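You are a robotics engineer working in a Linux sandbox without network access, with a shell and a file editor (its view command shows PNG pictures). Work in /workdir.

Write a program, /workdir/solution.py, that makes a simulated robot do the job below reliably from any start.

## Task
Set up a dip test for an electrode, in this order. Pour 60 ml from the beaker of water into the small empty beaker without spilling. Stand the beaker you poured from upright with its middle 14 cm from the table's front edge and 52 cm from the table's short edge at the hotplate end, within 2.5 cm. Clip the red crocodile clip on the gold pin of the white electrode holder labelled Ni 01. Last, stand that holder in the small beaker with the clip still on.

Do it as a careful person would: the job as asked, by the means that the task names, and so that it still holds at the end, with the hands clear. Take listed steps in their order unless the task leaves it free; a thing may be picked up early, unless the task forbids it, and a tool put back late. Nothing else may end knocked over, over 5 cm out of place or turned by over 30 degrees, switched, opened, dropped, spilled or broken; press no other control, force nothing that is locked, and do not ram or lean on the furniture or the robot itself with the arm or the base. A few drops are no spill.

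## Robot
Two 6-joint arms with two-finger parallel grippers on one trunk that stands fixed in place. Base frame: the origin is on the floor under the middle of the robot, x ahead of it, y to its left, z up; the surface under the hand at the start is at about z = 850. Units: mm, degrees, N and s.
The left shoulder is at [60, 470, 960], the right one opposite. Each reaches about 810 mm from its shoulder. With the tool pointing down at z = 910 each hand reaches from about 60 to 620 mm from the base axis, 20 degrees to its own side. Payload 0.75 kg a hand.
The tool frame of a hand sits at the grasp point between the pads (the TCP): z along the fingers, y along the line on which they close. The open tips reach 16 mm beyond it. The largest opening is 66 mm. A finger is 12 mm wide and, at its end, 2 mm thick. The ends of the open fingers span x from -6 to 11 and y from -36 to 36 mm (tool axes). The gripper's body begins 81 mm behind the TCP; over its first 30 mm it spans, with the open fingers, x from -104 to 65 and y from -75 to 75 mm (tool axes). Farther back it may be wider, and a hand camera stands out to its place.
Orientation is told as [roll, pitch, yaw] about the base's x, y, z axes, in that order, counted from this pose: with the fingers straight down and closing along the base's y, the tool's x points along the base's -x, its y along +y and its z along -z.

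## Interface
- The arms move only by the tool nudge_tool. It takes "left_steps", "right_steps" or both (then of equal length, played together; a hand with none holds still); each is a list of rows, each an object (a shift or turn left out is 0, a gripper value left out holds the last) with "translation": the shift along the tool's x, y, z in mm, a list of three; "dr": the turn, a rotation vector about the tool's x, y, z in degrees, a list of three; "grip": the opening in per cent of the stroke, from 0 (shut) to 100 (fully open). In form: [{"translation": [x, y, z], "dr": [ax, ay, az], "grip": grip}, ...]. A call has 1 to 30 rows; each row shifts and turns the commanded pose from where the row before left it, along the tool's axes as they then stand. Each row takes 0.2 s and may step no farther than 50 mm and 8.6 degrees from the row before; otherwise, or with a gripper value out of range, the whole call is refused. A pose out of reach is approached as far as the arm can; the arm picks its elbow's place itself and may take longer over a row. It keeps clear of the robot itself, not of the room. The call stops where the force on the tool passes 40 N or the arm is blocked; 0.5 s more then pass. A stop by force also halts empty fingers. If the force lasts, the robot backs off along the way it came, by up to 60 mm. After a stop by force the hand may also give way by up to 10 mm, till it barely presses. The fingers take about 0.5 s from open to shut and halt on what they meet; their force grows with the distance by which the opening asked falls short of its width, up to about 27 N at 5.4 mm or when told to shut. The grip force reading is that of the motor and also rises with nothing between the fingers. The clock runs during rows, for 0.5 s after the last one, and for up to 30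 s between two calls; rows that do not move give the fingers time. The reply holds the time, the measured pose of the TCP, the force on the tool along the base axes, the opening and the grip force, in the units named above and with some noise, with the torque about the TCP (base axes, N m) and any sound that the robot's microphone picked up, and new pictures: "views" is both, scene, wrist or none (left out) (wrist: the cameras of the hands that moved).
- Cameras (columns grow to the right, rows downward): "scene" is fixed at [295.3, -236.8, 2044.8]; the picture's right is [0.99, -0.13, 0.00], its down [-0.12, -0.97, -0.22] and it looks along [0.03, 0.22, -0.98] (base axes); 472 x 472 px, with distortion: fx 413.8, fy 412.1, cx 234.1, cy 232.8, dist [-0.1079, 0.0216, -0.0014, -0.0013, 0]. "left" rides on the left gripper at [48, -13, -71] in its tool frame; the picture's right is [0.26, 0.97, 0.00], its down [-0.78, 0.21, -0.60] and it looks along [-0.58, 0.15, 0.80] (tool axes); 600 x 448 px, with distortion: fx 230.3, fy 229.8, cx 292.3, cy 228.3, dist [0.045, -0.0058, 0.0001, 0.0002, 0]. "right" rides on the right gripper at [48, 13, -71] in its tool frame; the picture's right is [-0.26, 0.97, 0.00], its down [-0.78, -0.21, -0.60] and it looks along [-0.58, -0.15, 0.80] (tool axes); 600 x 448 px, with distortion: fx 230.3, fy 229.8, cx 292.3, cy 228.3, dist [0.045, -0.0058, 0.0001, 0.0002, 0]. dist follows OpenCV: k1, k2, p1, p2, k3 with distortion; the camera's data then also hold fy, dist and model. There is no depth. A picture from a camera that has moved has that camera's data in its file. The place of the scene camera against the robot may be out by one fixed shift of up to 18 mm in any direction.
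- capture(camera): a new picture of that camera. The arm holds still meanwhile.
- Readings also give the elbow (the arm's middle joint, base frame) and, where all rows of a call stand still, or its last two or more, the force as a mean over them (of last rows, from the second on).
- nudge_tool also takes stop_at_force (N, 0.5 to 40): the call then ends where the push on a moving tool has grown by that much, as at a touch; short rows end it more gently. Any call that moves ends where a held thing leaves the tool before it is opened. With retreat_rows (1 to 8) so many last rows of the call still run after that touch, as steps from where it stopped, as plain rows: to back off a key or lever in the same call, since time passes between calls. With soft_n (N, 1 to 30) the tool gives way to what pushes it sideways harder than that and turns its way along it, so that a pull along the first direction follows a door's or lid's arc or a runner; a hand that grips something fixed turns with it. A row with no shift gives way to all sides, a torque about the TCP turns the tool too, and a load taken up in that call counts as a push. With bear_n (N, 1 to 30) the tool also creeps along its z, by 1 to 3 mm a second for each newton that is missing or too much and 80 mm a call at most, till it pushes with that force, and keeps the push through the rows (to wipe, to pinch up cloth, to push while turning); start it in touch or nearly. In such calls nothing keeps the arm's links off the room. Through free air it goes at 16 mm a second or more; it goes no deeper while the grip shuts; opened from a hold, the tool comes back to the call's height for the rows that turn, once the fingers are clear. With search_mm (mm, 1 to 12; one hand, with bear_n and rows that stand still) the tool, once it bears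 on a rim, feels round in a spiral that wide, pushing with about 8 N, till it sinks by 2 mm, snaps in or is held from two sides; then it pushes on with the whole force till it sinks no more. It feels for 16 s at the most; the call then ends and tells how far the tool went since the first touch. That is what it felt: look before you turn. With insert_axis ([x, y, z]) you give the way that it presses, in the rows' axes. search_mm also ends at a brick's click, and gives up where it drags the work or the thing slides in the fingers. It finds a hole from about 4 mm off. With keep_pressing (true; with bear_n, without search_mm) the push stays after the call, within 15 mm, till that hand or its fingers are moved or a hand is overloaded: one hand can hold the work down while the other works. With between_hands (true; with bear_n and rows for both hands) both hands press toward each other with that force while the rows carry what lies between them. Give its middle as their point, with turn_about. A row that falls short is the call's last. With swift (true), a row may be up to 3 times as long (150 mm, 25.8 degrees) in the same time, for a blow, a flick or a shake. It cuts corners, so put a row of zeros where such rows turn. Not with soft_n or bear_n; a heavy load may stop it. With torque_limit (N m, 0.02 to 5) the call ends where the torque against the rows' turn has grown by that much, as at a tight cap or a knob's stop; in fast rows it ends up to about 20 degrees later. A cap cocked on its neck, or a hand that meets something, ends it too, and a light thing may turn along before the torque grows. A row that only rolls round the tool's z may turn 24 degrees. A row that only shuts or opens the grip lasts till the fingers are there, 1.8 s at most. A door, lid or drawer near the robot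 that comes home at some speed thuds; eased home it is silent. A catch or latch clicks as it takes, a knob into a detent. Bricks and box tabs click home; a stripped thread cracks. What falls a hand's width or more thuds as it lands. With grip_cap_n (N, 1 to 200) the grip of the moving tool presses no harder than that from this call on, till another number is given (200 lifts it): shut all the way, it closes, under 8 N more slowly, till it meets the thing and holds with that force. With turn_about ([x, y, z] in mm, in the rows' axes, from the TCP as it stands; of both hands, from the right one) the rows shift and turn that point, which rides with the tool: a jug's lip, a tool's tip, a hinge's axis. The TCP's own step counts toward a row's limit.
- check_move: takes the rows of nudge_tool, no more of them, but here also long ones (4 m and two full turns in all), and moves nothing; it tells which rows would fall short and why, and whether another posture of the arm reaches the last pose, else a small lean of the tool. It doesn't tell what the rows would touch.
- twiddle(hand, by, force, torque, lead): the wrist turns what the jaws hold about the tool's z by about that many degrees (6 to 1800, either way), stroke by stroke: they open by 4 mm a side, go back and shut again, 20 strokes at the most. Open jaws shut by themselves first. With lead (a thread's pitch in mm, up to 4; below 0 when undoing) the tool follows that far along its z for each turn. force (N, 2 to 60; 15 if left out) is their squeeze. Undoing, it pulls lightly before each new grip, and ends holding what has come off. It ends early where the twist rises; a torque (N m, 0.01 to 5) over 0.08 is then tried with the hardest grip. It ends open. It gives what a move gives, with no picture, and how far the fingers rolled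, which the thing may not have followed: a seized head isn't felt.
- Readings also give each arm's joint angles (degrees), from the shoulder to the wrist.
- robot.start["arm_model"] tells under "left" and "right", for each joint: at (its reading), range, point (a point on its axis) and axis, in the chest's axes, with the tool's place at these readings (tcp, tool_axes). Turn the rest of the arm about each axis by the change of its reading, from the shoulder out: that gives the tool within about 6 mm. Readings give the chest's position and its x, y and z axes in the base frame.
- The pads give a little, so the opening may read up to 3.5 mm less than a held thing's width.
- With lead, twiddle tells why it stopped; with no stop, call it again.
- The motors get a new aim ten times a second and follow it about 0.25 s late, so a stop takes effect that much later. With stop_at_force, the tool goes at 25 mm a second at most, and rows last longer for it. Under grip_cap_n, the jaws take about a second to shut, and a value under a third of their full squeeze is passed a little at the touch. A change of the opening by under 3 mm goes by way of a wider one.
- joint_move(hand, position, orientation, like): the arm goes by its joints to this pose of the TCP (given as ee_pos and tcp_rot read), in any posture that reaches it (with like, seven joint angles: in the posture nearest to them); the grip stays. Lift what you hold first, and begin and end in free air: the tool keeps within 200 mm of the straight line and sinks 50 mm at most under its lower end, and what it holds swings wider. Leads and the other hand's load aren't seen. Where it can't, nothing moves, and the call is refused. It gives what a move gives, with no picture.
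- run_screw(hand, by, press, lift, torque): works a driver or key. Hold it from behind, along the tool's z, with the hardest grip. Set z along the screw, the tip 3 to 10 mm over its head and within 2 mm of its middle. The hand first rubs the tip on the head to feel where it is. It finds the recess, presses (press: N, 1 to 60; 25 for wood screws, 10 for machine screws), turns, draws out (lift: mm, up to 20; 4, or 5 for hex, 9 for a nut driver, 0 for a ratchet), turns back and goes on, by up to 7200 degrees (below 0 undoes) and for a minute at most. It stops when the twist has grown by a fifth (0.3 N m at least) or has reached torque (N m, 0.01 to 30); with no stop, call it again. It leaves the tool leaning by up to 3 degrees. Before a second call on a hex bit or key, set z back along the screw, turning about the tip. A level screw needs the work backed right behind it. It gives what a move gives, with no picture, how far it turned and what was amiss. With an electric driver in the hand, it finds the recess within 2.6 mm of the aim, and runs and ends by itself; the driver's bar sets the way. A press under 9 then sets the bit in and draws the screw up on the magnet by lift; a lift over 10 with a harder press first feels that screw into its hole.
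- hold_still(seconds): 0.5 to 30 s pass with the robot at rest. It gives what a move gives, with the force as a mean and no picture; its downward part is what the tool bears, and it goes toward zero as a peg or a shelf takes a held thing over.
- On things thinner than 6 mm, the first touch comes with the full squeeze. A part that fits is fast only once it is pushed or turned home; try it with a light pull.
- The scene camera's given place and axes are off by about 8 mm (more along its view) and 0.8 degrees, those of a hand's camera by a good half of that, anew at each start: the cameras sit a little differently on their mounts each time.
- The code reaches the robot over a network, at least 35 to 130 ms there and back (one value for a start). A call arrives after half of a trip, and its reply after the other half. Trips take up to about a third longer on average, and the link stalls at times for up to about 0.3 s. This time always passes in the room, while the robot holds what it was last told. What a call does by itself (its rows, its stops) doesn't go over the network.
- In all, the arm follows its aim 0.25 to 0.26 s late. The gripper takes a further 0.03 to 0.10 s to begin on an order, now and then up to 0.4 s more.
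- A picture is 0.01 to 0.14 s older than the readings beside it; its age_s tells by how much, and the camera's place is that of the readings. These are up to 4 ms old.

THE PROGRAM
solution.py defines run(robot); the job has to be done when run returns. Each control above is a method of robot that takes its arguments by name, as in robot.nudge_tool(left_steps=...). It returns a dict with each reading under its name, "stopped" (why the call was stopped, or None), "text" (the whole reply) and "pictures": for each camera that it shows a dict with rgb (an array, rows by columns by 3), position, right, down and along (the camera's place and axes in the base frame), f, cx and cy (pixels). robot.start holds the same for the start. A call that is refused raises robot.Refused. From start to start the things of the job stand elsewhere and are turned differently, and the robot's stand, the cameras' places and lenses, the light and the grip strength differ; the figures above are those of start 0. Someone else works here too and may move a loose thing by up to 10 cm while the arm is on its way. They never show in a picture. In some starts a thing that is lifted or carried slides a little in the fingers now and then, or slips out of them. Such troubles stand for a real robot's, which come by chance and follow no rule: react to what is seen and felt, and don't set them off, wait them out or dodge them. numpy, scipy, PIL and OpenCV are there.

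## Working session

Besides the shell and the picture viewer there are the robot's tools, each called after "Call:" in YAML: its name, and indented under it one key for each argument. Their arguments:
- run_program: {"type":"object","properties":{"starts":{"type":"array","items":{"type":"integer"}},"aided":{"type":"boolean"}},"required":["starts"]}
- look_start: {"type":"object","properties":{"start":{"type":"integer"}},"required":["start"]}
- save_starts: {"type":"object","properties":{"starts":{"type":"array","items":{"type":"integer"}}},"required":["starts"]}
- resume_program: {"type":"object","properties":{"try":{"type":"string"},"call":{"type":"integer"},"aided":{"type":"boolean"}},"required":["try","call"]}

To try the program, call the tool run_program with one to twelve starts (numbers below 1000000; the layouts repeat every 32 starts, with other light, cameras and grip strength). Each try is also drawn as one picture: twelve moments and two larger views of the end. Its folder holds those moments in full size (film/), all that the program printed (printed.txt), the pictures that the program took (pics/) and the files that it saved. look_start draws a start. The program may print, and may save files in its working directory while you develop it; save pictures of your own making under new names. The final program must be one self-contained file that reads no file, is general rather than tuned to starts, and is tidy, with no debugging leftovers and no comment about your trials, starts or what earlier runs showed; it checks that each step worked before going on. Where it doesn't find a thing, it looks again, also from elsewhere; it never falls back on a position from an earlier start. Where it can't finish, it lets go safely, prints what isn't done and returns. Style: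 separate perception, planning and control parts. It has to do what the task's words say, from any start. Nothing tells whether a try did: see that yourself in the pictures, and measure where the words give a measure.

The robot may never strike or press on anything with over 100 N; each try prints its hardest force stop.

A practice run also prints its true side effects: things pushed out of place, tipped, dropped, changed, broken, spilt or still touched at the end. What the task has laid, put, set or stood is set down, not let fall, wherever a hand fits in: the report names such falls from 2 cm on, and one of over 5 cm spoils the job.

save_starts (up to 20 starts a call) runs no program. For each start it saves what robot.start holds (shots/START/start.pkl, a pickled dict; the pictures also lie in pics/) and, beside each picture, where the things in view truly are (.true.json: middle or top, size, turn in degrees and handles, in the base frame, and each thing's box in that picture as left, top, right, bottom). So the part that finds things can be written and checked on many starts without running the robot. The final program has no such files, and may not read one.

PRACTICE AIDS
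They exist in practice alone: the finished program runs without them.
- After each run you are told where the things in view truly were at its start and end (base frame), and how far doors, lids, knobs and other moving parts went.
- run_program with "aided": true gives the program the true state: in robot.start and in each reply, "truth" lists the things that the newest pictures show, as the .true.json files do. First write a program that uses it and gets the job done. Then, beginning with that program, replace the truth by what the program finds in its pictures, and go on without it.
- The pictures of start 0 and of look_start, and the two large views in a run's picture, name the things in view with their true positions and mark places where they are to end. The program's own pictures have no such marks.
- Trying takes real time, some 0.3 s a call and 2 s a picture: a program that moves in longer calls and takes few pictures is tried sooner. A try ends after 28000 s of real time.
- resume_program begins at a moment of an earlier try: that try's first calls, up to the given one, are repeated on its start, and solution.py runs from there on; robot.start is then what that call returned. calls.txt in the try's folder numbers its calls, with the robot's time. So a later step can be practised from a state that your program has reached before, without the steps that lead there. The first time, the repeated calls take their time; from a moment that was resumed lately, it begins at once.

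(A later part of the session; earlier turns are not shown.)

```bash
cd /workdir && cat parts/55_moves*
```

```text
def cheapest(options):
    """The options that can be had, cheapest first; each begins with its cost."""
    return sorted((option for option in options if option[0] < math.inf), key=lambda option: option[0])


def touching(space, gap=6.0):
    """The space for work at the table's top."""
    return replace(space, floor=-6.0, gap=gap)


# ---- handling the beaker of water

CARRY_HEIGHT = 20.0
OUTFLOW_HEIGHT = 82.0
BEAKER_HOLDS = ((38.0, 60.0), (45.0, 67.0))


def beaker_holds():
    """Poses of the beaker in the hand: held low from the side, with its spout more or less aside."""
    return [Pose(height * UP, tool_rotation(-aside, lean)).inverse()
            for height, lean in BEAKER_HOLDS for aside in range(-60, 61, 15)]


def hand_at(held, foot, spout):
    """The tool's pose that has the held beaker upright at this place."""
    return Pose(foot, rotation(spout * UP)) @ held.inverse()


def side_approach(grasp):
    """Poses that take the open hand from above down behind a beaker and around it."""
    behind = grasp.shifted(-55 * heading(azimuth_of(grasp.rot[:, 2])))
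    return [behind.shifted(100 * UP), behind, grasp]


def hand_and_beaker(held):
    return np.vstack([hand_points(2 * WATER_BEAKER.radius), held.apply(WATER_BEAKER.surface())])


def with_beaker(space, held):
    """The space of a hand that carries the beaker."""
    others = [beaker for beaker in space.beakers if beaker.kind is not WATER_BEAKER]
    return replace(space, hand=hand_and_beaker(held), beakers=others, floor=12.0, gap=4.0)


def beaker_pickups(space, start, water, held):
    """Free routes to the approach of a hold, each with the posture once the beaker is lifted."""
    grasp = water.pose @ held.inverse()
    approach = side_approach(grasp)
    beside = replace(with_beaker(space, held), hand=hand_points(STROKE), gap=7.0)
    for route in space.ways_to(start, approach[0]):
        postures = beside.line([*approach, grasp.shifted(CARRY_HEIGHT * UP)], route[-1])
        if postures:
            yield route, postures[-1]


def upright_way(space, q, held, foot, spout):
    """Postures that carry the beaker upright and low to a place, straight or by a detour, or None."""
    start, end = space.calibration.tool(q), hand_at(held, foot, spout)
    start = start.shifted(max(0.0, end.pos[2] - start.pos[2]) * UP)
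    halfway = start.toward(end, 0.5)
    aside = heading(azimuth_of(end.pos - start.pos) + 90)
    return next(filter(None, (space.line([start, halfway.shifted(detour * aside), end], q) for detour in (0, 35, -35, 70, -70))), None)


def staying_at(tilts):
    """How much water can stay in the big beaker at these tilts."""
    bore = WATER_BEAKER.bore
    across = np.linspace(-bore, bore, 101)
    depths = OUTFLOW_HEIGHT - WATER_BEAKER.FLOOR - np.multiply.outer(np.tan(np.radians(tilts)), bore - across)
    return np.maximum(depths, 0) @ (2 * np.sqrt(bore ** 2 - across ** 2)) * (across[1] - across[0]) / 1000


def tilt_leaving(ml):
    """The tilt at which this much water stays in the big beaker."""
    tilts = np.arange(0.0, 85.0, 0.5)
    return float(np.interp(-ml, -staying_at(tilts), tilts))


@dataclass
class Pour:
    """A pour over the spout in one direction, with the lip low over the small beaker and short of its middle."""

    small: Beaker
    direction: float
    first_flow: float
    held: Pose
    short: float = 8.5

    GAP = 5.0

    @cached_property
    def outside(self):
        return hand_and_beaker(self.held)

    def pose(self, tilt):
        ahead = heading(self.direction)
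        rot = rotation(tilt * np.cross(UP, ahead)) @ rotation(self.direction * UP)
        back = np.interp(tilt, [0, self.first_flow - 5], [54, self.short])
        lip = at_height(self.small.foot - back * ahead, self.small.kind.height)
        tool = Pose(lip - rot @ WATER_BEAKER.lip, rot) @ self.held.inverse()
        out, over = self.small.out_and_over(tool.apply(self.outside))
        lift = max((self.GAP - over - 3 * np.maximum(out - self.GAP, 0)).max(), CARRY_HEIGHT - self.small.kind.height - over.min())
        return tool.shifted(lift * UP)

    def poses(self, start, end):
        return [self.pose(tilt) for tilt in np.linspace(start, end, 2 + int(abs(end - start) / 3))]

    def fall(self, tilt):
        """How far above the small beaker's rim the lip is."""
        return (self.pose(tilt) @ self.held).apply(WATER_BEAKER.lip)[2] - TABLE_Z - self.small.kind.height


def pour_options(space, held, small, tilts):
    """The pours that a hold allows between two tilts, with their costs."""
    for direction in range(-180, 180, 15):
        pour = Pour(small, direction, tilts[0], held)
        cost = space.strain(pour.pose(tilts[1] + 6))
        if cost < math.inf:
            yield cost + space.strain(pour.pose(0), pour.pose(tilts[0])) + sum(map(pour.fall, tilts)) / 8, pour


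def pour_way(space, q, pour, last_tilt):
    """Postures that carry the lifted beaker to a pour's start, and those of the pour itself, or None."""
    space = with_beaker(space, pour.held)
    carry = upright_way(replace(space, gap=8.0), q, pour.held, (pour.pose(0) @ pour.held).pos, pour.direction)
    tipping = carry and replace(space, gap=2.0).line(pour.poses(0, last_tilt + 6), carry[-1])
    return (carry, tipping) if tipping else None


def plan_pour(space, start, water, small, tilts):
    """The best way to pick the beaker up and pour: the route to it, the pour and its postures, or None."""
    options, pickups = [], {}
    for index, held in enumerate(beaker_holds()):
        cost = space.strain(*side_approach(water.pose @ held.inverse()))
        if cost < math.inf:
            pickups[index] = list(beaker_pickups(space, start, water, held))
        if pickups.get(index):
            options += [(cost / 2 + more + abs(wrap(pour.direction - water.spout)) / 90, index, pour)
                        for more, pour in pour_options(space, held, small, tilts)]
    for _, index, pour in cheapest(options)[:40]:
        for route, lifted in pickups[index]:
            way = pour_way(space, lifted, pour, tilts[1])
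            if way:
                return route, pour, way[0] + way[1]
    return None


def plan_pour_from_hand(space, q, held, small, tilts):
    """The best pour for the beaker as it is held, and the postures that carry it to its start, or None."""
    spout = azimuth_of((space.calibration.tool(q) @ held).rot[:, 0])
    options = [(cost + abs(wrap(pour.direction - spout)) / 90, pour) for cost, pour in pour_options(space, held, small, tilts)]
    for _, pour in cheapest(options):
        way = pour_way(space, q, pour, tilts[1])
        if way:
            return pour, way[0]
    return None


def standing_way(space, q, held, place, spout):
    """Postures that carry the beaker over a place where the hand can then let it go, or None."""
    carrying = replace(with_beaker(space, held), gap=8.0)
    way = upright_way(carrying, q, held, at_height(place, CARRY_HEIGHT), spout)
    leaving = side_approach(hand_at(held, place, spout))[::-1]
    return way if way and replace(carrying, hand=hand_points(STROKE)).line(leaving, way[-1]) else None


def plan_standing(space, q, held, places, spouts):
    """A way to stand the held beaker at the first place that has room: its postures, the place and the spout."""
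    spout_now = azimuth_of((space.calibration.tool(q) @ held).rot[:, 0])
    for place in places:
        options = [(space.strain(*side_approach(hand_at(held, place, spout))) + abs(wrap(spout - spout_now)) / 90, spout)
                   for spout in spouts]
        for _, spout in cheapest(options):
            way = standing_way(space, q, held, place, spout)
            if way:
                return way, place, spout
    return None


def plan_move(space, start, water, places, spouts):
    """A way to pick the beaker up and stand it anew: the route to it, the hold, the place and the spout, or None."""
    holds = [Pose(height * UP, tool_rotation(aside, lean)).inverse() for height, lean in BEAKER_HOLDS for aside in range(-180, 180, 15)]
    for _, held in cheapest((space.strain(*side_approach(water.pose @ held.inverse())), held) for held in holds):
        for route, lifted in beaker_pickups(space, start, water, held):
            standing = plan_standing(space, lifted, held, places, spouts)
            if standing:
                return route, held, *standing[1:]
    return None


def plan_turn(space, start, water, small, goal, tilts):
    """A move of the beaker after which a pour can be planned; failing that, one that brings that nearer."""
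    best = azimuth_of(goal - space.calibration.chain.shoulder) - 30
    moves = []
    near_goal = max((goal + 55 * heading(angle) for angle in (30, 90)), key=lambda place: norm(place - small.foot))
    for place in (water.foot, near_goal):
        for spout in best + np.array([0, -45, 45, -75, 75, -105, 105, -135]):
            move = plan_move(space, start, water, [place], [spout])
            turned = replace(water, foot=place, spout=spout)
            if move and plan_pour(replace(space, beakers=[turned, small]), start, turned, small, tilts):
                return move
            moves += [move] if move else []
    return min(moves, key=lambda move: abs(wrap(move[3] - best)), default=None)


def places_around(goal, small, reaches=(8, 16)):
    """The goal and the places near it, first those that leave the small beaker room."""
    places = [goal] + [goal + reach * heading(angle) for reach in reaches for angle in range(0, 360, 60)]
    return sorted(places, key=lambda place: norm(place - goal) + 2 * max(0.0, 85 - norm(place - small.foot)))


# ---- handling the clip and the holder

CLIP_OPENING, HOLDER_OPENING = 38.0, 32.0
PIN_GAP = 7.0
HOVER = 100.0
HOLDER_HOME = (400.0, -150.0)


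def top_grasp(pose, along, lean, turn=0.0, aside=0.0, roll=0.0):
    """The tool over a place along a lying thing, with its fingertips just clear of the table."""
    rot = rotation(roll * pose.rot[:, 0]) @ tool_rotation(azimuth_of(pose.rot[:, 0]) + turn, lean)
    tips = block((-1.5, 9.5), (-HOLDER_OPENING / 2, HOLDER_OPENING / 2), (16,)) @ rot.T
    grasp = Pose(pose.apply([along, 0, 0]) - rot @ [4, 0, 11] + aside, rot)
    return grasp.shifted((TABLE_Z + 1.3 - grasp.pos[2] - tips[:, 2].min()) * UP)


def clip_grasp(clip, lean):
    """The clip's body and lever between the fingers, its jaws in the camera's view."""
    return top_grasp(clip, -31.0, lean, aside=-5.5 * clip.rot[:, 1] * [1, 1, 0])


def holder_grasp(holder, lean):
    """The holder's cap between the fingers, with the hand leaning back over the pin."""
    return top_grasp(holder, 0.0, -lean, turn=180.0)


def top_pickups(space, start, grasp, opening):
    """Free routes to a place above a grasp, each with the posture at the grasp."""
    hover = grasp.shifted(HOVER * UP)
    for route in space.ways_to(start, hover):
        way = replace(touching(space), hand=hand_points(opening)).line([hover, grasp], route[-1])
        if way:
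            yield route, way[-1]


def without_roll(held):
    """A held thing's pose in the hand, turned about its length so that its y axis goes with the hand's."""
    along = held.rot[:, 0]
    up = unit(np.cross(along, [0, -np.sign(along[0]), 0]))
    return Pose(held.pos, np.column_stack([along, np.cross(up, along), up]))


def before_pin(holder, held, distance):
    """The tool's pose that has the held clip in line with the pin, its jaws' tip this far from the pin's."""
    return Pose(holder.apply([PIN_TIP - distance, 0, 0]), holder.rot) @ without_roll(held).inverse()


def low_way(space, q, end, height=22.0):
    """Postures that lift the tool a little, take it over a pose and lower it there, or None."""
    start = space.calibration.tool(q)
    top = max(start.pos[2], end.pos[2] + height) - TABLE_Z
    return space.line([start, replace(start, pos=at_height(start.pos, top)), replace(end, pos=at_height(end.pos, top)), end], q)


def plan_clipping(space, start, clip, holder):
    """A route to the clip from which the hand can take it to the pin and push it on, and the hand's lean, or None."""
    low = replace(touching(space), hand=hand_points(CLIP_OPENING - 8))
    for _, lean in cheapest((space.strain(clip_grasp(clip, lean).shifted(HOVER * UP)) + abs(lean - 10) / 20, lean) for lean in (10, 20, 30, 0)):
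        held = clip_grasp(clip, lean).inverse() @ clip
        ready, pushed = before_pin(holder, held, PIN_GAP), before_pin(holder, held, PIN_TIP - CLIPPED - 4)
        for route, q in top_pickups(space, start, clip_grasp(clip, lean), CLIP_OPENING):
            way = low_way(low, q, ready)
            if way and low.line([ready, pushed, pushed.shifted(HOVER * UP)], way[-1]):
                return route, lean
    return None


def holder_upright(held, tip, azimuth, tilt):
    """The tool's pose, leaning toward the azimuth, that has the held holder's tip here and its top tilted back."""
    rise = math.degrees(math.atan2(held.rot[2, 0], held.rot[0, 0]))
    rot = tool_rotation(azimuth, 90 - rise + tilt)
    return Pose(tip - rot @ held.apply([PLATE_TIP, 0, 0]), rot)


def dip_poses(held, small, azimuth, tilt):
    """The tool with the holder's tip over the small beaker, with it on the bottom, and drawn back afterward."""
    over = holder_upright(held, at_height(small.foot, small.kind.height + 16), azimuth, tilt)
    down = holder_upright(held, at_height(small.foot + 4 * heading(azimuth), 4.0), azimuth, tilt)
    away = down.shifted(-75 * down.rot[:, 2])
    return over, down, away


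def with_holder(space, held):
    """The space of a hand that carries the holder with the clip on it."""
    load = np.vstack([HOLDER.surface(), CLIP.surface() + [CLIPPED, 0, 0]])
    return replace(space, hand=np.vstack([hand_points(15), held.apply(load)]), floor=20.0, gap=10.0)


def plan_dip(space, q, held, small):
    """A way from the lifted holder to the small beaker: the route to its rim, the hand's azimuth and the tilt, or None."""
    options = [(space.strain(*dip_poses(held, small, azimuth, tilt)) + abs(azimuth - 85) / 40 + abs(tilt - 16) / 6, azimuth, tilt)
               for azimuth in range(10, 161, 15) for tilt in (16, 8, 0)]
    beside = replace(touching(space, 4.0), hand=hand_points(HOLDER_OPENING))
    for _, azimuth, tilt in cheapest(options):
        poses = dip_poses(held, small, azimuth, tilt)
        for route in with_holder(space, held).ways_to(q, poses[0]):
            if beside.line(poses, route[-1]):
                return route, azimuth, tilt
    return None


def plan_holder(space, start, holder, small):
    """A route to the holder from which the hand can stand it in the small beaker, or None.

    With it come the hand's lean, its azimuth at the beaker and the postures that the arm will pass."""
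    for lean in (33, 24, 15):
        grasp = holder_grasp(holder, lean)
        held = grasp.inverse() @ holder
        for route, low in top_pickups(space, start, grasp, HOLDER_OPENING):
            dip = plan_dip(space, route[-1], held, small)
            if dip:
                stops = [low, route[-1], *dip[0]]
                stops += [nearest(space.calibration.postures(pose), stops[-1]) for pose in dip_poses(held, small, *dip[1:])]
                return route, lean, dip[1], [q for a, b in zip(stops, stops[1:]) for q in np.linspace(a, b, 4)]
    return None


def laying_pose(space, q, held, grasp):
    """Where to lay the lifted holder down: as near to its grasp as there is room."""
    space, start = touching(with_holder(space, held), 3.0), space.calibration.tool(q)
    places = [grasp.shifted(distance * heading(angle)) for distance in (0, 40, 80) for angle in (-90, -135, 180, 0)]
    return next((down for down in places if space.line([start, down.shifted(HOVER * UP), down], q)), grasp)


def plan_room(space, start, holder, clip, small, suits):
    """A way to draw and turn the lying holder to a place that suits: the route, the grasp and its end, or None."""
    middle = holder.apply([30, 0, 0])
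    away, askew = azimuth_of(middle - small.foot), azimuth_of(holder.rot[:, 0])
    grasps = [top_grasp(holder, along, lean, turn, roll=roll)
              for roll in (0, 12, -12) for along in (30, 0, 60) for lean in (0, 15, -15, 30, -30) for turn in (0, 180)]
    pickups = [(grasp, *pickup) for grasp in grasps if space.strain(grasp.shifted(HOVER * UP)) < math.inf
               for pickup in top_pickups(space, start, grasp, HOLDER_OPENING)]
    shifts = [distance * heading(away + angle) for distance in (30, 50, 70) for angle in (0, -40, 40, -80, 80)]
    shifts += [share * (at_height(HOLDER_HOME, middle[2] - TABLE_Z) - middle) for share in (0.3, 0.6, 1.0)]
    turns = (0.0,) if abs(askew) < 25 else (-askew, -askew / 2, 0.0)
    for moved in [holder.turned(turn * UP, middle).shifted(shift) for shift in shifts for turn in turns]:
        swept = np.vstack([pose.apply(HOLDER.surface()) for pose in sampled([holder, moved], angle=10.0)[1:]])
        if clip is not None and cKDTree(swept).query(clip.apply(CLIP.surface()))[0].min() < 12:
            continue
        if min(beaker.distance(swept) for beaker in space.beakers) < 0 or not suits(moved):
            continue
        for grasp, route, q in pickups:
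            end = moved @ holder.inverse() @ grasp
            if replace(touching(space), hand=hand_points(HOLDER_OPENING)).line([grasp, end, end.shifted(HOVER * UP)], q):
                return route, grasp, end
    return None
```

```bash
cd /workdir && cat parts/60_arm* parts/70_bench*
```

```text
# ================================================================== control

class Stopped(Failure):
    """The robot ended a move early."""


class Hidden(Failure):
    """A hand has no place from which to see something."""


class Arm:
    """One arm: moves its tool along true poses, making up for the joints' play and sag."""

    ROW_TIME = 0.2
    PLAY = np.array([[-0.25, 0.25], [0.2, 2.3], [-0.1, 0.8], [-0.35, 0.35], [-0.35, 0.4], [-0.3, 0.3]])

    def __init__(self, robot, side):
        self.robot, self.side = robot, side
        self.chain = Chain(robot.start, side)
        self.take(robot.start)
        self.first_snapshot = self.q, View(robot.start["pictures"][side])
        self.calibration = Calibration(self.chain, self.reading.inverse() @ self.first_snapshot[1].pose)
        self.play = self.PLAY.copy()
        self.command = self.aim = None
        self.load = self.held = self.widths = None
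        self.heard = ""

    # ---- readings

    def order(self, control, **arguments):
        """Call one of the robot's controls and take in its readings."""
        try:
            self.take(control(**arguments))
        except self.robot.Refused as refusal:
            raise Failure(f"the robot refused an order for its {self.side} arm ({refusal})") from refusal

    def take(self, reply):
        self.reply = reply
        self.reading = Pose(np.array(reply[self.side + "_ee_pos"]), from_rpy(reply[self.side + "_tcp_rot"]))
        self.q = self.joints_behind(self.reading)
        self.opening = reply[self.side + "_grip_width"]
        self.force = np.array(reply[self.side + "_wrist_force"])

    def joints_behind(self, reading):
        """The joint readings, refined by the finer reading of the tool's pose."""
        told = np.array(self.reply[self.side + "_joint angles"])[self.chain.used]
        tool, points, axes = self.chain.links(told)
        jac = np.vstack([np.radians(np.cross(axes, tool.pos - points)).T, 2 * axes.T, np.eye(6)])
        miss = np.concatenate([reading.pos - tool.pos, 2 * rotation_vector(reading.rot @ tool.rot.T), np.zeros(6)])
        return told + np.linalg.lstsq(jac, miss, rcond=None)[0]

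    @property
    def pose(self):
        return self.calibration.tool(self.q)

    def outside(self, opening=None):
        """Points on the hand and on what it carries, in the tool frame."""
        hand = hand_points(self.opening if opening is None else opening)
        return hand if self.load is None else np.vstack([hand, self.held.apply(self.load.surface())])

    def snapshot(self):
        """The joint readings and a picture of the hand's camera."""
        return self.q, View(self.robot.capture(camera=self.side)["pictures"][self.side])

    def calibrate(self, snapshots):
        """Calibrate from pictures of the table taken with open fingers. Returns those that could be placed."""
        nominal = self.calibration.nominal_mount
        shift = camera_shift_on_mount([view for _, view in snapshots], nominal)
        sightings, views = [], []
        for q, view in snapshots:
            view.pose = view.pose.shifted(self.chain.forward(q).rot @ shift)
            view.free = clear_of_fingers(view, nominal.shifted(shift), STROKE)
            camera, view.holes = pose_over_lattice(view)
            if camera is not None:
                sightings.append((q, camera))
                views.append(view)
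        if len(views) < 3:
            raise Failure(f"the {self.side} camera doesn't show the table's holes")
        for view, camera in zip(views, self.calibration.begin(shift, sightings)):
            view.pose = camera
        return views

    def look(self):
        """A picture of the hand's camera, placed truly in the table frame; it also corrects the tool's pose."""
        _, view = self.snapshot()
        view.pose = self.pose @ self.calibration.mount()
        view.free = clear_of_fingers(view, self.calibration.mount(), self.opening)
        camera, view.holes = pose_over_lattice(view)
        if camera is not None:
            view.pose = camera
            self.calibration.add(self.q, camera, lasting=self.load is None)
        return view

    # ---- motion

    def take_command(self):
        """Command the posture that the arm has, so that later rows start from a known pose."""
        self.aim = self.q - self.play.mean(1)
        self.command = self.chain.forward(self.aim)
        like = np.zeros(7)
        like[self.chain.used] = self.aim
        self.order(self.robot.joint_move, hand=self.side, position=self.command.pos.tolist(),
                   orientation=to_rpy(self.command.rot).tolist(), like=like.tolist())

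    def aims_for(self, postures):
        """Joint aims that drag the joints through these postures, and which way each joint last went."""
        held, aim, pushed = self.q, self.aim, np.zeros(6)
        aims = []
        for q in postures:
            way = np.sign(q - held) * (abs(q - held) > [0.03, 0.04, 0.05, 0.12, 0.12, 0.2])
            aim = np.where(way > 0, q - self.play[:, 0], np.where(way < 0, q - self.play[:, 1], aim))
            held, pushed = np.where(way != 0, q, held), np.where(way != 0, way, pushed)
            aims.append(aim)
        return aims, pushed

    def learn_play(self, pushed):
        """Move the ends of each joint's dead band toward the lag that it now shows."""
        lag = self.q - self.aim
        if abs(lag - self.play.mean(1)).max() > 4:
            return
        for joint, (low, high) in enumerate(self.play):
            if lag[joint] < low - 0.3 or lag[joint] > high + 0.3:
                self.play[joint] += 0.6 * (lag[joint] - np.clip(lag[joint], low, high))
            if pushed[joint]:
                end = 0 if pushed[joint] > 0 else 1
                self.play[joint, end] += 0.5 * (lag[joint] - self.play[joint, end])
        self.play.sort(axis=1)

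    def send(self, commands, grip=None, **options):
        """Play these commanded poses, one a row."""
        rows = []
        for command in commands:
            distance, angle = self.command.gap(command)
            count = max(1, math.ceil(distance / 48), math.ceil(angle / 8.4))
            start = self.command
            for index in range(count):
                step = start.toward(command, (index + 1) / count)
                change = self.command.inverse() @ step
                rows.append({"translation": change.pos.tolist(), "dr": rotation_vector(change.rot).tolist()})
                self.command = step
        if grip is not None:
            rows[0]["grip"] = float(np.clip(100 * grip / STROKE, 0, 100))
        for first in range(0, len(rows), 30):
            self.order(self.robot.nudge_tool, **{self.side + "_steps": rows[first:first + 30]}, **options)
            self.heard += str(self.reply.get("heard") or "")
            if self.reply["stopped"]:
                reason = self.reply["stopped"]
                if "now the measured one" in reason:
                    self.command, self.aim = self.reading, self.q
                else:
                    self.take_command()
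                raise Stopped(f"the {self.side} arm was {reason}")

    def follow(self, postures, **options):
        """Take the arm through these postures, one a row."""
        aims, pushed = self.aims_for(postures)
        self.send([self.chain.forward(aim) for aim in aims], **options)
        self.aim = nearest(self.chain.inverse(self.command), self.q)
        self.learn_play(pushed)

    def trace(self, poses, **options):
        """Take the tool through these true poses, one a row."""
        postures = [self.q]
        for pose in poses:
            postures.append(nearest(self.calibration.postures(pose), postures[-1]))
            if postures[-1] is None:
                raise Failure(f"the {self.side} arm can't reach {pose.pos.round()}")
        self.follow(postures[1:], **options)

    def paced(self, durations):
        """For each row, the leg of the way and how far along it, starting and ending gently."""
        times = np.cumsum([0, *np.maximum(durations, 1e-3)])
        count = math.ceil(1.3 * times[-1] / self.ROW_TIME)
        shares = np.arange(1, count + 1) / count
        places = np.interp((shares - 0.3 * np.sin(2 * np.pi * shares) / (2 * np.pi)) * times[-1], times, np.arange(len(times)))
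        legs = np.minimum(places.astype(int), len(durations) - 1)
        return zip(legs, places - legs)

    def move(self, *poses, speed=120.0, turn_speed=30.0, **options):
        """Go in straight lines through these poses."""
        stops = [self.pose, *poses]
        durations = [max(distance / speed, angle / turn_speed) for distance, angle in map(Pose.gap, stops, stops[1:])]
        self.trace([stops[leg].toward(stops[leg + 1], share) for leg, share in self.paced(durations)], **options)

    def swing(self, postures, speed=220.0, turn_speed=40.0):
        """Go by the joints through these postures."""
        stops = [self.q, *postures]
        durations = []
        for start, end in zip(stops, stops[1:]):
            poses = [self.chain.forward(q) for q in np.linspace(start, end, 6)]
            distance, angle = 5 * np.max(list(map(Pose.gap, poses, poses[1:])), axis=0)
            durations.append(max(distance / speed, angle / turn_speed, abs(end - start).max() / 60))
        self.follow([stops[leg] + share * (stops[leg + 1] - stops[leg]) for leg, share in self.paced(durations)])

    def settle(self, pose, within=1.0, angle=1.0, tries=6):
        """Correct the tool's pose until it is this near."""
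        for _ in range(tries):
            distance, turn = self.pose.gap(pose)
            if distance < within and turn < angle:
                break
            self.trace([pose])

    def touch_down(self, depth):
        """Go straight down in short steps until the tool no longer follows, by this depth at most; then ease off."""
        start, play = self.pose, self.play.copy()
        for down in np.arange(4.0, depth, 4.0):
            before = self.pose.pos[2]
            self.trace([start.shifted(-down * UP)])
            self.play = play.copy()
            if before - self.pose.pos[2] < 1.0 and self.pose.pos[2] - start.pos[2] + down > 5.5:
                break
        self.aim = self.q - self.play.mean(1)
        self.send([self.chain.forward(self.aim)])

    def grip(self, opening, **options):
        self.send([self.command], grip=opening, **options)

    def wait(self, seconds):
        self.order(self.robot.hold_still, seconds=seconds)

    def grasp(self, kind, pose, widths):
        """Shut the fingers on a thing at this pose and check by their opening that they have it."""
        opening = self.opening
        self.grip(0)
        self.grip(0)
        if not widths[0] < self.opening < widths[1]:
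            self.release(opening)
            raise Failure(f"the {self.side} hand missed the {kind.name}")
        self.load, self.held, self.widths = kind, self.pose.inverse() @ pose, widths

    def holds(self):
        return self.load is not None and self.widths[0] < self.opening < self.widths[1]

    def release(self, *openings):
        self.load = self.held = None
        for opening in openings:
            self.grip(opening)
        self.grip(openings[-1])


# ---- looking

class Bench:
    """Both arms, and what they have seen of the table."""

    SWEEPS = {"left": [(360, 520, 220, 75, 10), (340, 330, 230, -85, 8), (480, 330, 220, -100, 8),
                       (400, 60, 210, -20, 10), (350, 190, 230, 0, 5)],
              "right": [(340, -250, 230, 85, 8), (480, -200, 210, 100, 10), (400, -60, 210, 20, 10), (380, -190, 220, 0, 5)]}
    OVER_BEAKERS, OVER_HOLDER = 94.0, 140.0
    RESTS = {"left": (300, 400, 220, -20, 10), "right": (300, -400, 220, 20, 10)}

    def __init__(self, robot):
        self.left, self.right = Arm(robot, "left"), Arm(robot, "right")
        self.front = self.side = None
        self.things = {}
        self.floor = self.OVER_BEAKERS

    def other(self, arm):
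        return self.right if arm is self.left else self.left

    def space(self, arm, opening=None, other_postures=()):
        """The room for an arm's moves above all that stands on the table."""
        other = self.other(arm)
        points = [arm_points(other.calibration, q, other.outside()) for q in (other.q, *other_postures)]
        beakers = [thing for thing in self.things.values() if isinstance(thing, Beaker)]
        back = math.inf if self.front is None else self.front + BARE_DEPTH
        return Space(arm.calibration, arm.outside(opening), cKDTree(np.vstack(points)), beakers, back, self.floor)

    def go_to(self, arm, x, y, height, azimuth, lean):
        """Swing an arm to a pose high above the table, if there is a way."""
        postures = arm.calibration.postures(Pose(at_height((x, y), height), tool_rotation(azimuth, lean)))
        goal, space = nearest(postures, np.array([0, 0, 90, 0, 90, 0])), self.space(arm)
        route = goal is not None and space.margin(goal) >= 0 and space.route(arm.q, goal)
        if route:
            arm.swing(route)
        return bool(route)

    def rest(self, arm):
        if not self.go_to(arm, *self.RESTS[arm.side]):
            raise Failure(f"the {arm.side} arm has no way back to its side")

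    def rest_both(self):
        self.rest(self.right)
        self.rest(self.left)

    def sweep(self, arm, take_picture):
        return [take_picture() for stop in self.SWEEPS[arm.side] if self.go_to(arm, *stop)]

    def survey(self):
        """Calibrate both hands, and find the table's edges and all the things."""
        for arm in (self.left, self.right):
            arm.take_command()
        views = {}
        for arm in (self.left, self.right):
            self.rest(self.other(arm))
            views[arm] = arm.calibrate([arm.first_snapshot, *self.sweep(arm, arm.snapshot)])
        self.rest(self.right)
        self.find_edges(views[self.left])
        self.shift_right_hand(views[self.right], whole_steps(self.left.calibration.base_shift - self.right.calibration.base_shift))
        for arm, kind in ((self.left, WATER_BEAKER), (self.left, SMALL_BEAKER), (self.right, HOLDER), (self.right, CLIP)):
            self.things[kind] = self.search(kind, views[arm])[0]
        self.match_hands(views[self.left], views[self.right])

    def find_edges(self, views):
        for _ in range(3):
            front, side = table_edge(views, -heading(0)), table_edge(views, heading(90))
            if front is not None and side is not None:
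                self.front, self.side = -front, side
                return
            x, y = np.random.default_rng(len(views)).uniform(-30, 30, 2)
            stops = [(340 + x, 520 + y, 170, 60, 15), (300 + x, 250 + y, 170, -60, 0)]
            views = views + [self.left.look() for stop in stops if self.go_to(self.left, *stop)]
        raise Failure("the table's edges can't be made out")

    def shift_right_hand(self, views, step):
        self.right.calibration.shift_table(step)
        for view in views:
            view.pose = view.pose.shifted(step)

    def match_hands(self, left_views, right_views):
        """Each hand knows the lattice only up to whole steps: take the step at which they see the same things."""
        small, holder = self.things[SMALL_BEAKER], self.things[HOLDER]

        def agreement(step):
            return (replace(small, foot=small.foot - step).refitted(right_views, 2.0).score
                    + replace(holder, pose=holder.pose.shifted(step)).refitted(left_views, 2.0).score - norm(step) / 1000)

        step = max(block(*[(0, -HOLE_PITCH, HOLE_PITCH)] * 2, (0,)), key=agreement)
        self.shift_right_hand(right_views, step)
        for kind in (HOLDER, CLIP):
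            self.things[kind].pose = self.things[kind].pose.shifted(step)

    def search(self, kind, views, centre=None):
        """Where the pictures may show a thing, around a place or anywhere, the likeliest first."""
        half = 0.46 * BARE_DEPTH
        squares = [([self.front + half, y], half) for y in (-half, half)] if centre is None else [(centre, 130.0)]
        taken = [thing.top for thing in self.things.values() if isinstance(thing, Beaker) and thing.kind is not kind]
        found = [thing for square in squares for thing in kind.candidates(views, *square)]
        return sorted(found, key=lambda thing: any(norm(thing.top - top) < 45 for top in taken) - thing.score)

    def look_at(self, arm, target, distances, slant=0.0, side=None, space=None):
        """Take a picture of a point from about this far off the vertical, and from this side if one is given."""
        def cost(sight):
            aside = 0.0 if side is None else abs(wrap(azimuth_of(-sight) - side)) / 50
            return abs(math.degrees(math.acos(-sight[2])) - slant) / 10 + aside

        route = (space or self.space(arm)).viewpoint(arm.q, target, distances, cost)
        if route is None:
            raise Hidden(f"the {arm.side} hand has no place from which to see {target.round()}")
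        arm.swing(route)
        return arm.look()

    def guesses(self, arm, kind):
        """Where a thing may be: where it was, then near there, then anywhere on the table."""
        last, views = self.things[kind], []
        yield last
        with suppress(Hidden):
            for slant, side in ((0, None), (25, 180)):
                views.append(self.look_at(arm, at_height(last.top, 0), (300, 250), slant, side))
            yield from self.search(kind, views, last.top)[:2]
        views += self.sweep(arm, arm.look) or [arm.look()]
        yield from self.search(kind, views)[:3]

    def locate(self, arm, kind):
        """Find a thing and measure its place from close above."""
        for guess in self.guesses(arm, kind):
            with suppress(Hidden):
                view = self.look_at(arm, guess.top, (145, 180, 220))
                thing = guess.refitted([view], 6.0)
                if thing.score > kind.CLEAR_FIT:
                    self.things[kind] = self.examine(arm, thing, view) if isinstance(thing, Beaker) else thing
                    return self.things[kind]
        raise Failure(f"the {kind.name} is nowhere to be seen")

    def examine(self, arm, beaker, from_above):
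        """Look at a beaker from its sides too, for its spout and its water."""
        views = [from_above]
        near_side = azimuth_of(arm.chain.shoulder - beaker.foot)
        for turn in (-45, 45, 0, 90):
            views.append(self.look_at(arm, beaker.top - 20 * UP, (180, 220), 40.0, near_side + turn))
            beaker, lead = with_spout(views, beaker)
            if len(views) > 2 and lead > 0.03:
                break
        beaker = replace(beaker, ml=water_in(views[1:], beaker), score=score_at(views, beaker.kind, beaker.pose))
        if not beaker.refitted(views[-1:], 1.0).score > 0.15:
            raise Failure(f"the {beaker.kind.name} didn't stay in its place")
        return beaker

    def watch(self, arm, other_postures=(), side=90.0):
        """Place an idle hand where it sees the small beaker, out of the other arm's way."""
        space = self.space(arm, other_postures=other_postures)
        target = self.things[SMALL_BEAKER].top
        if arm is self.right:
            return self.look_at(arm, target, (180, 220, 260), 45.0, -side, space)
        return self.look_at(arm, target + 20 * UP, (210, 250, 300, 350), 50.0, side, replace(space, sight=0.75))

    def small_stays(self, view):
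        """Whether a watching hand's picture shows the small beaker where it was. If it shows it elsewhere, that is noted."""
        small = self.things[SMALL_BEAKER]
        seen = small.refitted([view], 5.0)
        if seen.score > 0.125 and norm(seen.foot - small.foot) < 3.5:
            return True
        seen = self.search(SMALL_BEAKER, [view], small.top)[0]
        if seen.score > SMALL_BEAKER.CLEAR_FIT:
            self.things[SMALL_BEAKER] = replace(small, foot=seen.foot)
        return False

    def check_small(self, view):
        if not self.small_stays(view):
            raise Failure("the small beaker isn't where it was")

    def watched_small(self, arm):
        """The small beaker, found anew if the watching hand no longer sees it in its place."""
        if not self.small_stays(arm.look()):
            if self.other(arm).load is None:
                self.rest(self.other(arm))
            self.locate(arm, SMALL_BEAKER)
            self.watch(arm)
        return self.things[SMALL_BEAKER]

    def withdraw(self, arm):
        """Draw an empty hand back along its fingers and raise it above all that stands on the table."""
        def lowest():
            return arm.pose.apply(arm.outside())[:, 2].min() - TABLE_Z

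        if lowest() < self.floor:
            back = -arm.pose.rot[:, 2] if arm.pose.rot[2, 2] > -0.7 else UP
            arm.move(arm.pose.shifted(65 * back), speed=35)
        while lowest() < self.floor:
            higher = nearest(arm.calibration.postures(arm.pose.shifted((self.floor + 6 - lowest()) * UP)), arm.q)
            arm.swing([arm.q - [0, 4, 0, 0, 0, 0] if higher is None else higher], speed=90)
```

```bash
cd /workdir && cat parts/75_water* parts/77_el* parts/80_run*
```

```text
# ---- the work with the water

def required(plan, what):
    if plan is None:
        raise Failure(f"there is no free way to {what}")
    return plan


class WaterWork:
    """The left hand pours and stands the beaker; the right hand watches the small beaker."""

    DOSE, HELD_BACK = 60.0, 13.0
    FROM_FRONT, FROM_SIDE = 140.0, 520.0
    ANY_SPOUT = range(-180, 180, 15)

    def __init__(self, bench):
        self.bench, self.arm, self.watcher = bench, bench.left, bench.right
        self.poured = 0.0
        self.hold = self.pouring = None

    @property
    def goal(self):
        return at_height((self.bench.front + self.FROM_FRONT, self.bench.side - self.FROM_SIDE), 0)

    def space(self):
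        return self.bench.space(self.arm)

    def locate_beakers(self):
        self.bench.rest(self.watcher)
        small = self.bench.locate(self.arm, SMALL_BEAKER)
        return self.bench.locate(self.arm, WATER_BEAKER), small

    def pour(self):
        for _ in range(4):
            water, small = self.locate_beakers()
            if self.poured:
                self.poured = small.ml
            if self.poured > self.DOSE - 5:
                return
            tilts = tilt_leaving(water.ml), tilt_leaving(water.ml - self.DOSE + self.poured)
            plan = plan_pour(self.space(), self.arm.q, water, small, tilts)
            if plan:
                break
            self.shift(*required(plan_turn(self.space(), self.arm.q, water, small, self.goal, tilts), "turn the beaker's spout"))
        route, pour, postures = required(plan, "pour")
        self.pick_up(route, pour.held, postures)
        self.tip(self.carry_to_pour(tilts), water.ml)

    def stand(self):
        if self.arm.holds():
            self.set_down(places_around(self.goal, self.bench.watched_small(self.watcher)), self.ANY_SPOUT)
        for _ in range(3):
            self.bench.rest(self.watcher)
            if norm(self.bench.locate(self.arm, WATER_BEAKER).foot - self.goal) < 19:
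                return
            water, small = self.locate_beakers()
            move = plan_move(self.space(), self.arm.q, water, places_around(self.goal, small), self.ANY_SPOUT)
            self.shift(*required(move, "move the beaker to its place"))
        raise Failure("the beaker doesn't stand at its place")

    def shift(self, route, held, place, spout):
        """Pick the beaker up and stand it anew."""
        self.pick_up(route, held, self.approach_postures(hand_at(held, place, spout)))
        self.set_down([place], spout + np.array([0, -10, 10, -20, 20]))

    def approach_postures(self, grasp):
        return [q for pose in sampled(side_approach(grasp), 30.0) for q in self.arm.calibration.postures(pose)]

    def pick_up(self, route, held, later_postures):
        """Take the beaker from the side and lift it a little. It is carried by the planned hold and poured by the measured one."""
        arm, water = self.arm, self.bench.things[WATER_BEAKER]
        grasp = water.pose @ held.inverse()
        arm.swing(route)
        self.bench.check_small(self.bench.watch(self.watcher, self.approach_postures(grasp) + later_postures))
        self.offset_of(water)
        _, behind, _ = side_approach(grasp)
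        arm.move(behind, speed=70)
        near = behind.toward(grasp, 0.4).shifted(self.offset_of(water))
        arm.move(near, speed=25)
        offset = self.offset_of(water)
        arm.settle(behind.toward(grasp, 0.4).shifted(offset), 0.8)
        arm.move(grasp.shifted(offset), speed=25)
        arm.grasp(WATER_BEAKER, water.pose.shifted(offset), (55.0, 64.0))
        self.hold, arm.held = arm.held.shifted(-arm.held.pos * [0, 1, 0]), held
        lifted = arm.pose.shifted(CARRY_HEIGHT * UP)
        arm.move(lifted, speed=25)
        arm.settle(lifted, 2.0)

    def offset_of(self, water):
        """How far to the side of its known place the approaching hand sees the beaker, or else the watching one."""
        for arm in (self.arm, self.watcher):
            seen = water.refitted([arm.look()], 7.0)
            if seen.score > 0.15 and norm(seen.foot - water.foot) < 9:
                across = self.arm.pose.rot[:, 1] * [1, 1, 0]
                return (seen.foot - water.foot) @ across * across
        raise Failure("the beaker of water isn't where it was")

    def check_hold(self):
        """Follow a small slide of the beaker in the fingers; after a large one it has to be taken anew."""
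        views = [self.arm.look(), self.watcher.look()]
        self.hold, score = hold_seen(views, WATER_BEAKER, self.arm.pose, self.hold, 1.5, 5.0)
        slide, turn = self.hold.gap(self.arm.held)
        if score < 0.19 or slide > 14 or turn > 12 or not self.arm.holds():
            raise Failure("the beaker has slipped in the fingers")

    def carry_to_pour(self, tilts):
        """Bring the beaker to the start of a pour beside the small one."""
        self.check_hold()
        small = self.bench.watched_small(self.watcher)
        for _ in range(3):
            pour, way = required(plan_pour_from_hand(self.space(), self.arm.q, self.arm.held, small, tilts), "pour")
            self.arm.swing(way, speed=70, turn_speed=20)
            small = self.bench.watched_small(self.watcher)
            if small is pour.small:
                return pour
        raise Failure("the small beaker doesn't stay in its place")

    @property
    def tilt(self):
        """How far the held beaker leans toward the small one."""
        axis = (self.arm.pose @ self.pouring.held).rot[:, 2]
        return math.degrees(math.atan2(axis @ heading(self.pouring.direction), axis[2]))

    def tilt_to(self, tilt, rate, shorts=()):
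        """Tilt the beaker, then bring its lip forward in these steps, as the stream weakens and curls back."""
        rows = 1 + int(abs(tilt - self.tilt) / (rate * Arm.ROW_TIME))
        poses = [self.pouring.pose(angle) for angle in np.linspace(self.tilt, tilt, rows + 1)[1:]]
        for short in shorts:
            self.pouring = replace(self.pouring, short=min(short, self.pouring.short))
            poses.append(self.pouring.pose(tilt))
        self.arm.trace(poses)

    def follow_hold(self):
        """Keep the lip in its place if the beaker has slid."""
        self.check_hold()
        if self.hold is not self.pouring.held:
            self.pouring = replace(self.pouring, held=self.hold)
            self.arm.move(self.pouring.pose(self.tilt), speed=15, turn_speed=8)

    def tip(self, pour, staying):
        """Pour most of the dose briskly, then read the level in the small beaker and add what it lacks."""
        self.pouring = pour
        self.follow_hold()
        self.tilt_to(pour.first_flow - 8, 10.0)
        self.follow_hold()
        self.arm.settle(self.pouring.pose(pour.first_flow - 8), 1.5, 0.7)
        self.arm.wait(1.5)
        self.bench.check_small(self.watcher.look())
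        for aim in (max(self.DOSE - self.HELD_BACK, self.poured + 2), self.DOSE, self.DOSE, self.DOSE):
            lacking, self.poured = aim - self.poured, aim
            self.tilt_to(tilt_leaving(staying - lacking), 13.0, (7.0, 4.0, 1.0))
            self.arm.wait(2.5)
            self.poured = self.level_near(aim)
            if self.poured > self.DOSE - 3:
                self.right_beaker()
                return
            self.follow_hold()
            staying = staying_at(self.tilt)
        raise Failure("too little water has flowed")

    def level_near(self, expected):
        """Millilitres in the small beaker as the watching hand sees them."""
        views = [self.watcher.look(), self.watcher.look()]
        self.bench.check_small(views[-1])
        level = water_in(views, self.pouring.small)
        if abs(level - expected) > 22:
            raise Failure("the level in the small beaker can't be read from there")
        return level

    def right_beaker(self):
        """Bring the tilted beaker upright again."""
        self.arm.move(*[pose.shifted(5 * UP) for pose in self.pouring.poses(self.tilt, 0)[1:]], speed=70, turn_speed=25)
        self.pouring = None

    def set_down(self, places, spouts):
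        way, _, _ = required(plan_standing(self.space(), self.arm.q, self.arm.held, places, spouts), "stand the beaker")
        self.arm.swing(way, speed=70, turn_speed=20)
        self.let_go()

    def let_go(self):
        """Lower the beaker until it stands, open the fingers and back off below its flared rim."""
        arm = self.arm
        if arm.holds():
            arm.touch_down((arm.pose @ arm.held).pos[2] - TABLE_Z + 16)
        beaker = arm.pose @ arm.held
        self.bench.things[WATER_BEAKER] = Beaker(WATER_BEAKER, at_height(beaker.pos, 0), azimuth_of(beaker.rot[:, 0]))
        arm.release(STROKE)
        low = replace(arm.pose, pos=at_height(arm.pose.pos, min(arm.pose.pos[2] - TABLE_Z + 1, 50)))
        arm.move(low, side_approach(low)[1], speed=25)
        self.bench.withdraw(arm)

    def put_down(self):
        """After a failure, stand the beaker where it is, or as near as there is room."""
        arm = self.arm
        if self.pouring:
            self.right_beaker()
        if arm.holds():
            self.bench.small_stays(self.watcher.look())
            small, beaker = self.bench.things[SMALL_BEAKER], arm.pose @ arm.held
            place, spout = at_height(beaker.pos, 0), azimuth_of(beaker.rot[:, 0])
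            plan = plan_standing(self.space(), arm.q, arm.held, places_around(place, small, (20, 45)), self.ANY_SPOUT)
            if plan and not standing_way(self.space(), arm.q, arm.held, place, spout):
                arm.swing(plan[0], speed=70, turn_speed=20)
        if arm.load:
            self.let_go()


# ---- the work with the electrode

class ElectrodeWork:
    """The right hand clips the lead on and stands the holder; the left hand watches the small beaker."""

    CLIP_WIDTHS, HOLDER_WIDTHS = (15.0, 27.0), (6.0, 17.0)

    def __init__(self, bench):
        self.bench, self.arm, self.watcher = bench, bench.right, bench.left
        self.grasped_at, self.way_back = None, []
        self.clipped = False

    def space(self):
        return self.bench.space(self.arm, CLIP_OPENING)

    def locate_holder(self):
        """Find the lying holder and see whether the clip is on its pin. Returns its pose."""
        self.arm.grip(STROKE)
        holder = self.bench.locate(self.arm, HOLDER).pose
        view = self.bench.look_at(self.arm, holder.apply([PIN_TIP - 10, 0, 0]), (145, 180, 220))
        self.clipped = is_clipped([view], holder)
        return holder

    def clip_on(self):
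        arm, bench = self.arm, self.bench
        bench.rest(arm)
        bench.watch(self.watcher)
        for _ in range(3):
            holder = self.locate_holder()
            if self.clipped:
                return
            clip = bench.locate(arm, CLIP)
            small, space = bench.watched_small(self.watcher), self.space()

            def plan_at(place):
                return plan_holder(space, arm.q, place, small) and plan_clipping(space, arm.q, clip.pose, place)

            plan = plan_at(holder)
            if plan:
                break
            self.draw_holder(*required(plan_room(space, arm.q, holder, clip.pose, small, plan_at), "make room for the clip"))
        route, lean = required(plan, "take the clip to the pin")
        arm.swing(route)
        self.pick_up(CLIP, lambda pose: clip_grasp(pose, lean), CLIP_OPENING, self.CLIP_WIDTHS)
        self.push_on()
        self.let_go(CLIP_OPENING)
        self.locate_holder()
        if not self.clipped:
            raise Failure("the clip isn't on the pin")

    def pick_up(self, kind, grasp_of, opening, widths):
        """Come down on a lying thing, aiming anew on the way, and shut the fingers on it."""
        arm, thing = self.arm, self.bench.things[kind]
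        arm.grip(opening)
        self.bench.check_small(self.watcher.look())
        for height, reach in ((45.0, 5.0), (14.0, 3.0)):
            thing = self.seen_again(thing, reach)
            arm.move(grasp_of(thing.pose).shifted(height * UP), speed=50)
        thing = self.seen_again(thing, 2.0)
        self.grasped_at = grasp_of(thing.pose)
        arm.settle(self.grasped_at.shifted(14 * UP), 0.7)
        arm.move(self.grasped_at, speed=20)
        arm.settle(self.grasped_at, 0.8, tries=3)
        arm.grasp(kind, thing.pose, widths)

    def seen_again(self, thing, reach, view=None):
        thing = thing.refitted([view or self.arm.look()], reach)
        if thing.score < 0.2:
            raise Failure(f"the {thing.kind.name} isn't where it was")
        self.bench.things[thing.kind] = thing
        return thing

    def draw_holder(self, route, grasp, end):
        """Draw the lying holder along the table."""
        hold = self.bench.things[HOLDER].pose.inverse() @ grasp
        self.arm.swing(route)
        self.pick_up(HOLDER, lambda pose: pose @ hold, HOLDER_OPENING, self.HOLDER_WIDTHS)
        self.arm.move(self.grasped_at.shifted(3 * UP), end.shifted(3 * UP), end, speed=25, turn_speed=20)
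        self.let_go(HOLDER_OPENING)

    def let_go(self, opening):
        arm = self.arm
        self.bench.things[arm.load] = Lying(arm.load, arm.load.laid(arm.pose @ arm.held))
        arm.release(opening)
        self.bench.withdraw(arm)

    def aim_clip(self, clip_reach, holder_reach):
        """Measure the clip in the hand and the holder on the table in one picture. Returns the holder's pose."""
        arm = self.arm
        view = arm.look()
        clip, score = fit_outline([view], CLIP, arm.pose @ arm.held, LYING, clip_reach, Pose(arm.pose.pos, np.eye(3)))
        if score < 0.2 or not arm.holds():
            raise Failure("the clip has slipped in the fingers")
        arm.held = arm.pose.inverse() @ clip
        CLIP.hide(view, clip)
        return self.seen_again(self.bench.things[HOLDER], holder_reach, view).pose

    def push_on(self):
        """Take the clip to the pin and push it on until it snaps."""
        arm = self.arm
        low = replace(touching(self.space()), hand=hand_points(CLIP_OPENING - 8))
        ready = before_pin(self.bench.things[HOLDER].pose, arm.held, PIN_GAP + 4)
        arm.swing(required(low_way(low, arm.q, ready.shifted(8 * UP), 14.0), "take the clip to the pin"), speed=60, turn_speed=25)
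        for _ in range(3):
            for reaches in ((12.0, 6.0), (2.5, 2.5), (2.0, 2.0)):
                holder = self.aim_clip(*reaches)
                arm.move(before_pin(holder, arm.held, PIN_GAP), speed=25, turn_speed=15)
                arm.settle(before_pin(holder, arm.held, PIN_GAP), 0.5, 0.7, tries=8)
            arm.heard = ""
            for depth in (6.0, 13.0, 16.0):
                arm.move(before_pin(holder, arm.held, -depth), speed=8)
                if "snap" in arm.heard:
                    return
            arm.move(before_pin(holder, arm.held, PIN_GAP), speed=12)
        raise Failure("the clip doesn't take on the pin")

    def dip(self):
        arm, bench = self.arm, self.bench
        if bench.floor == Bench.OVER_HOLDER and self.holder_stands():
            return
        if not self.clipped:
            self.clip_on()
        for _ in range(3):
            holder, small, space = bench.things[HOLDER].pose, bench.watched_small(self.watcher), self.space()

            def plan_at(place):
                return plan_holder(space, arm.q, place, small)

            plan = plan_at(holder)
            if plan:
                break
            self.draw_holder(*required(plan_room(space, arm.q, holder, None, small, plan_at), "make room for the holder"))
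            self.locate_holder()
        route, lean, azimuth, postures = required(plan, "take the holder to the small beaker")
        arm.swing(route)
        bench.watch(self.watcher, postures, azimuth + 60)
        self.pick_up(HOLDER, lambda pose: holder_grasp(pose, lean), HOLDER_OPENING, self.HOLDER_WIDTHS)
        arm.held = arm.held.shifted(-arm.held.pos * [0, 1, 0])
        arm.move(arm.pose.shifted(HOVER * UP), speed=50)
        self.stand_in(self.carry_to_beaker())
        if not self.holder_stands():
            raise Failure("the holder doesn't stand in the small beaker with the clip on")

    def carry_to_beaker(self):
        """Bring the holder upright over the small beaker and measure how it hangs. Returns the poses of the dip."""
        arm, small = self.arm, self.bench.things[SMALL_BEAKER]
        route, azimuth, tilt = required(plan_dip(self.space(), arm.q, arm.held, small), "stand the holder")
        self.way_back, self.bench.floor = [arm.q], Bench.OVER_HOLDER
        arm.swing(route, speed=90, turn_speed=25)
        self.way_back = route[::-1] + self.way_back
        views = [arm.look(), self.watcher.look()]
        self.bench.check_small(views[1])
        held, score = hold_seen(views, HOLDER, arm.pose, arm.held, 1.0, 9.0)
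        if score < 0.12 or not arm.holds():
            raise Failure("the holder has slipped in the fingers")
        arm.held = held
        return dip_poses(held, small, azimuth, tilt)

    def stand_in(self, poses):
        arm = self.arm
        over, down, away = poses
        arm.move(over, speed=30, turn_speed=15)
        arm.move(down.shifted(10 * UP), speed=30)
        arm.settle(down.shifted(10 * UP))
        arm.move(down, speed=10)
        arm.release(22.0, HOLDER_OPENING)
        self.way_back = []
        arm.move(away, speed=30)
        self.bench.withdraw(arm)

    def holder_stands(self):
        """Whether both hands see the holder standing in the small beaker with the clip on its pin."""
        bench, small = self.bench, self.bench.things[SMALL_BEAKER]
        self.arm.grip(STROKE)
        views = [bench.look_at(self.arm, small.top, (220, 260, 300), 45.0, -90.0), self.watcher.look()]
        holder, score = holder_in_beaker(views, small)
        if score < 0.13:
            bench.floor = Bench.OVER_BEAKERS
            return False
        if not is_clipped(views, holder):
            raise Failure("the clip isn't on the standing holder's pin")
        return True

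    def put_down(self):
        """After a failure, lay down what the hand holds."""
        arm, self.clipped = self.arm, False
        if arm.load and arm.opening > 0.7:
            while self.way_back:
                arm.swing([self.way_back.pop(0)], speed=60, turn_speed=25)
            if arm.pose.pos[2] > TABLE_Z + 50:
                down = laying_pose(self.space(), arm.q, arm.held, self.grasped_at)
                arm.move(down.shifted(HOVER * UP), down, speed=40)
            else:
                arm.move(replace(arm.pose, pos=at_height(arm.pose.pos, self.grasped_at.pos[2] - TABLE_Z + 0.5)), speed=25)
        if arm.load:
            self.way_back = []
            self.let_go(CLIP_OPENING)


# ---- the job

TRIES = 6


def clear_hands(bench, works):
    """Set down whatever the hands hold and raise them. Returns whether both are empty."""
    for work in works:
        for _ in range(3):
            try:
                work.put_down()
                bench.withdraw(work.arm)
                break
            except Failure as failure:
                print(f"While letting go: {failure}.")
    return all(work.arm.load is None for work in works)


def attempt(name, step, bench, works):
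    """Do a step, beginning it anew with empty hands after each failure. Returns whether it was done."""
    for _ in range(TRIES):
        try:
            step()
            return True
        except Failure as failure:
            print(f"Could not {name}: {failure}.")
            if not clear_hands(bench, works):
                break
    return False


def run(robot):
    bench = Bench(robot)
    works = water, electrode = WaterWork(bench), ElectrodeWork(bench)
    steps = [("survey the table", bench.survey),
             ("pour 60 ml into the small beaker", water.pour),
             ("stand the beaker at its place", water.stand),
             ("clip the red clip on the holder's pin", electrode.clip_on),
             ("stand the holder in the small beaker", electrode.dip),
             ("see that the beaker is still at its place", water.stand),
             ("take the hands back", bench.rest_both)]
    for index, (name, step) in enumerate(steps):
        if not attempt(name, step, bench, works):
            print("Not done: " + "; ".join(name for name, _ in steps[index:]) + ".")
            return
    print("The dip test is set up.")
```

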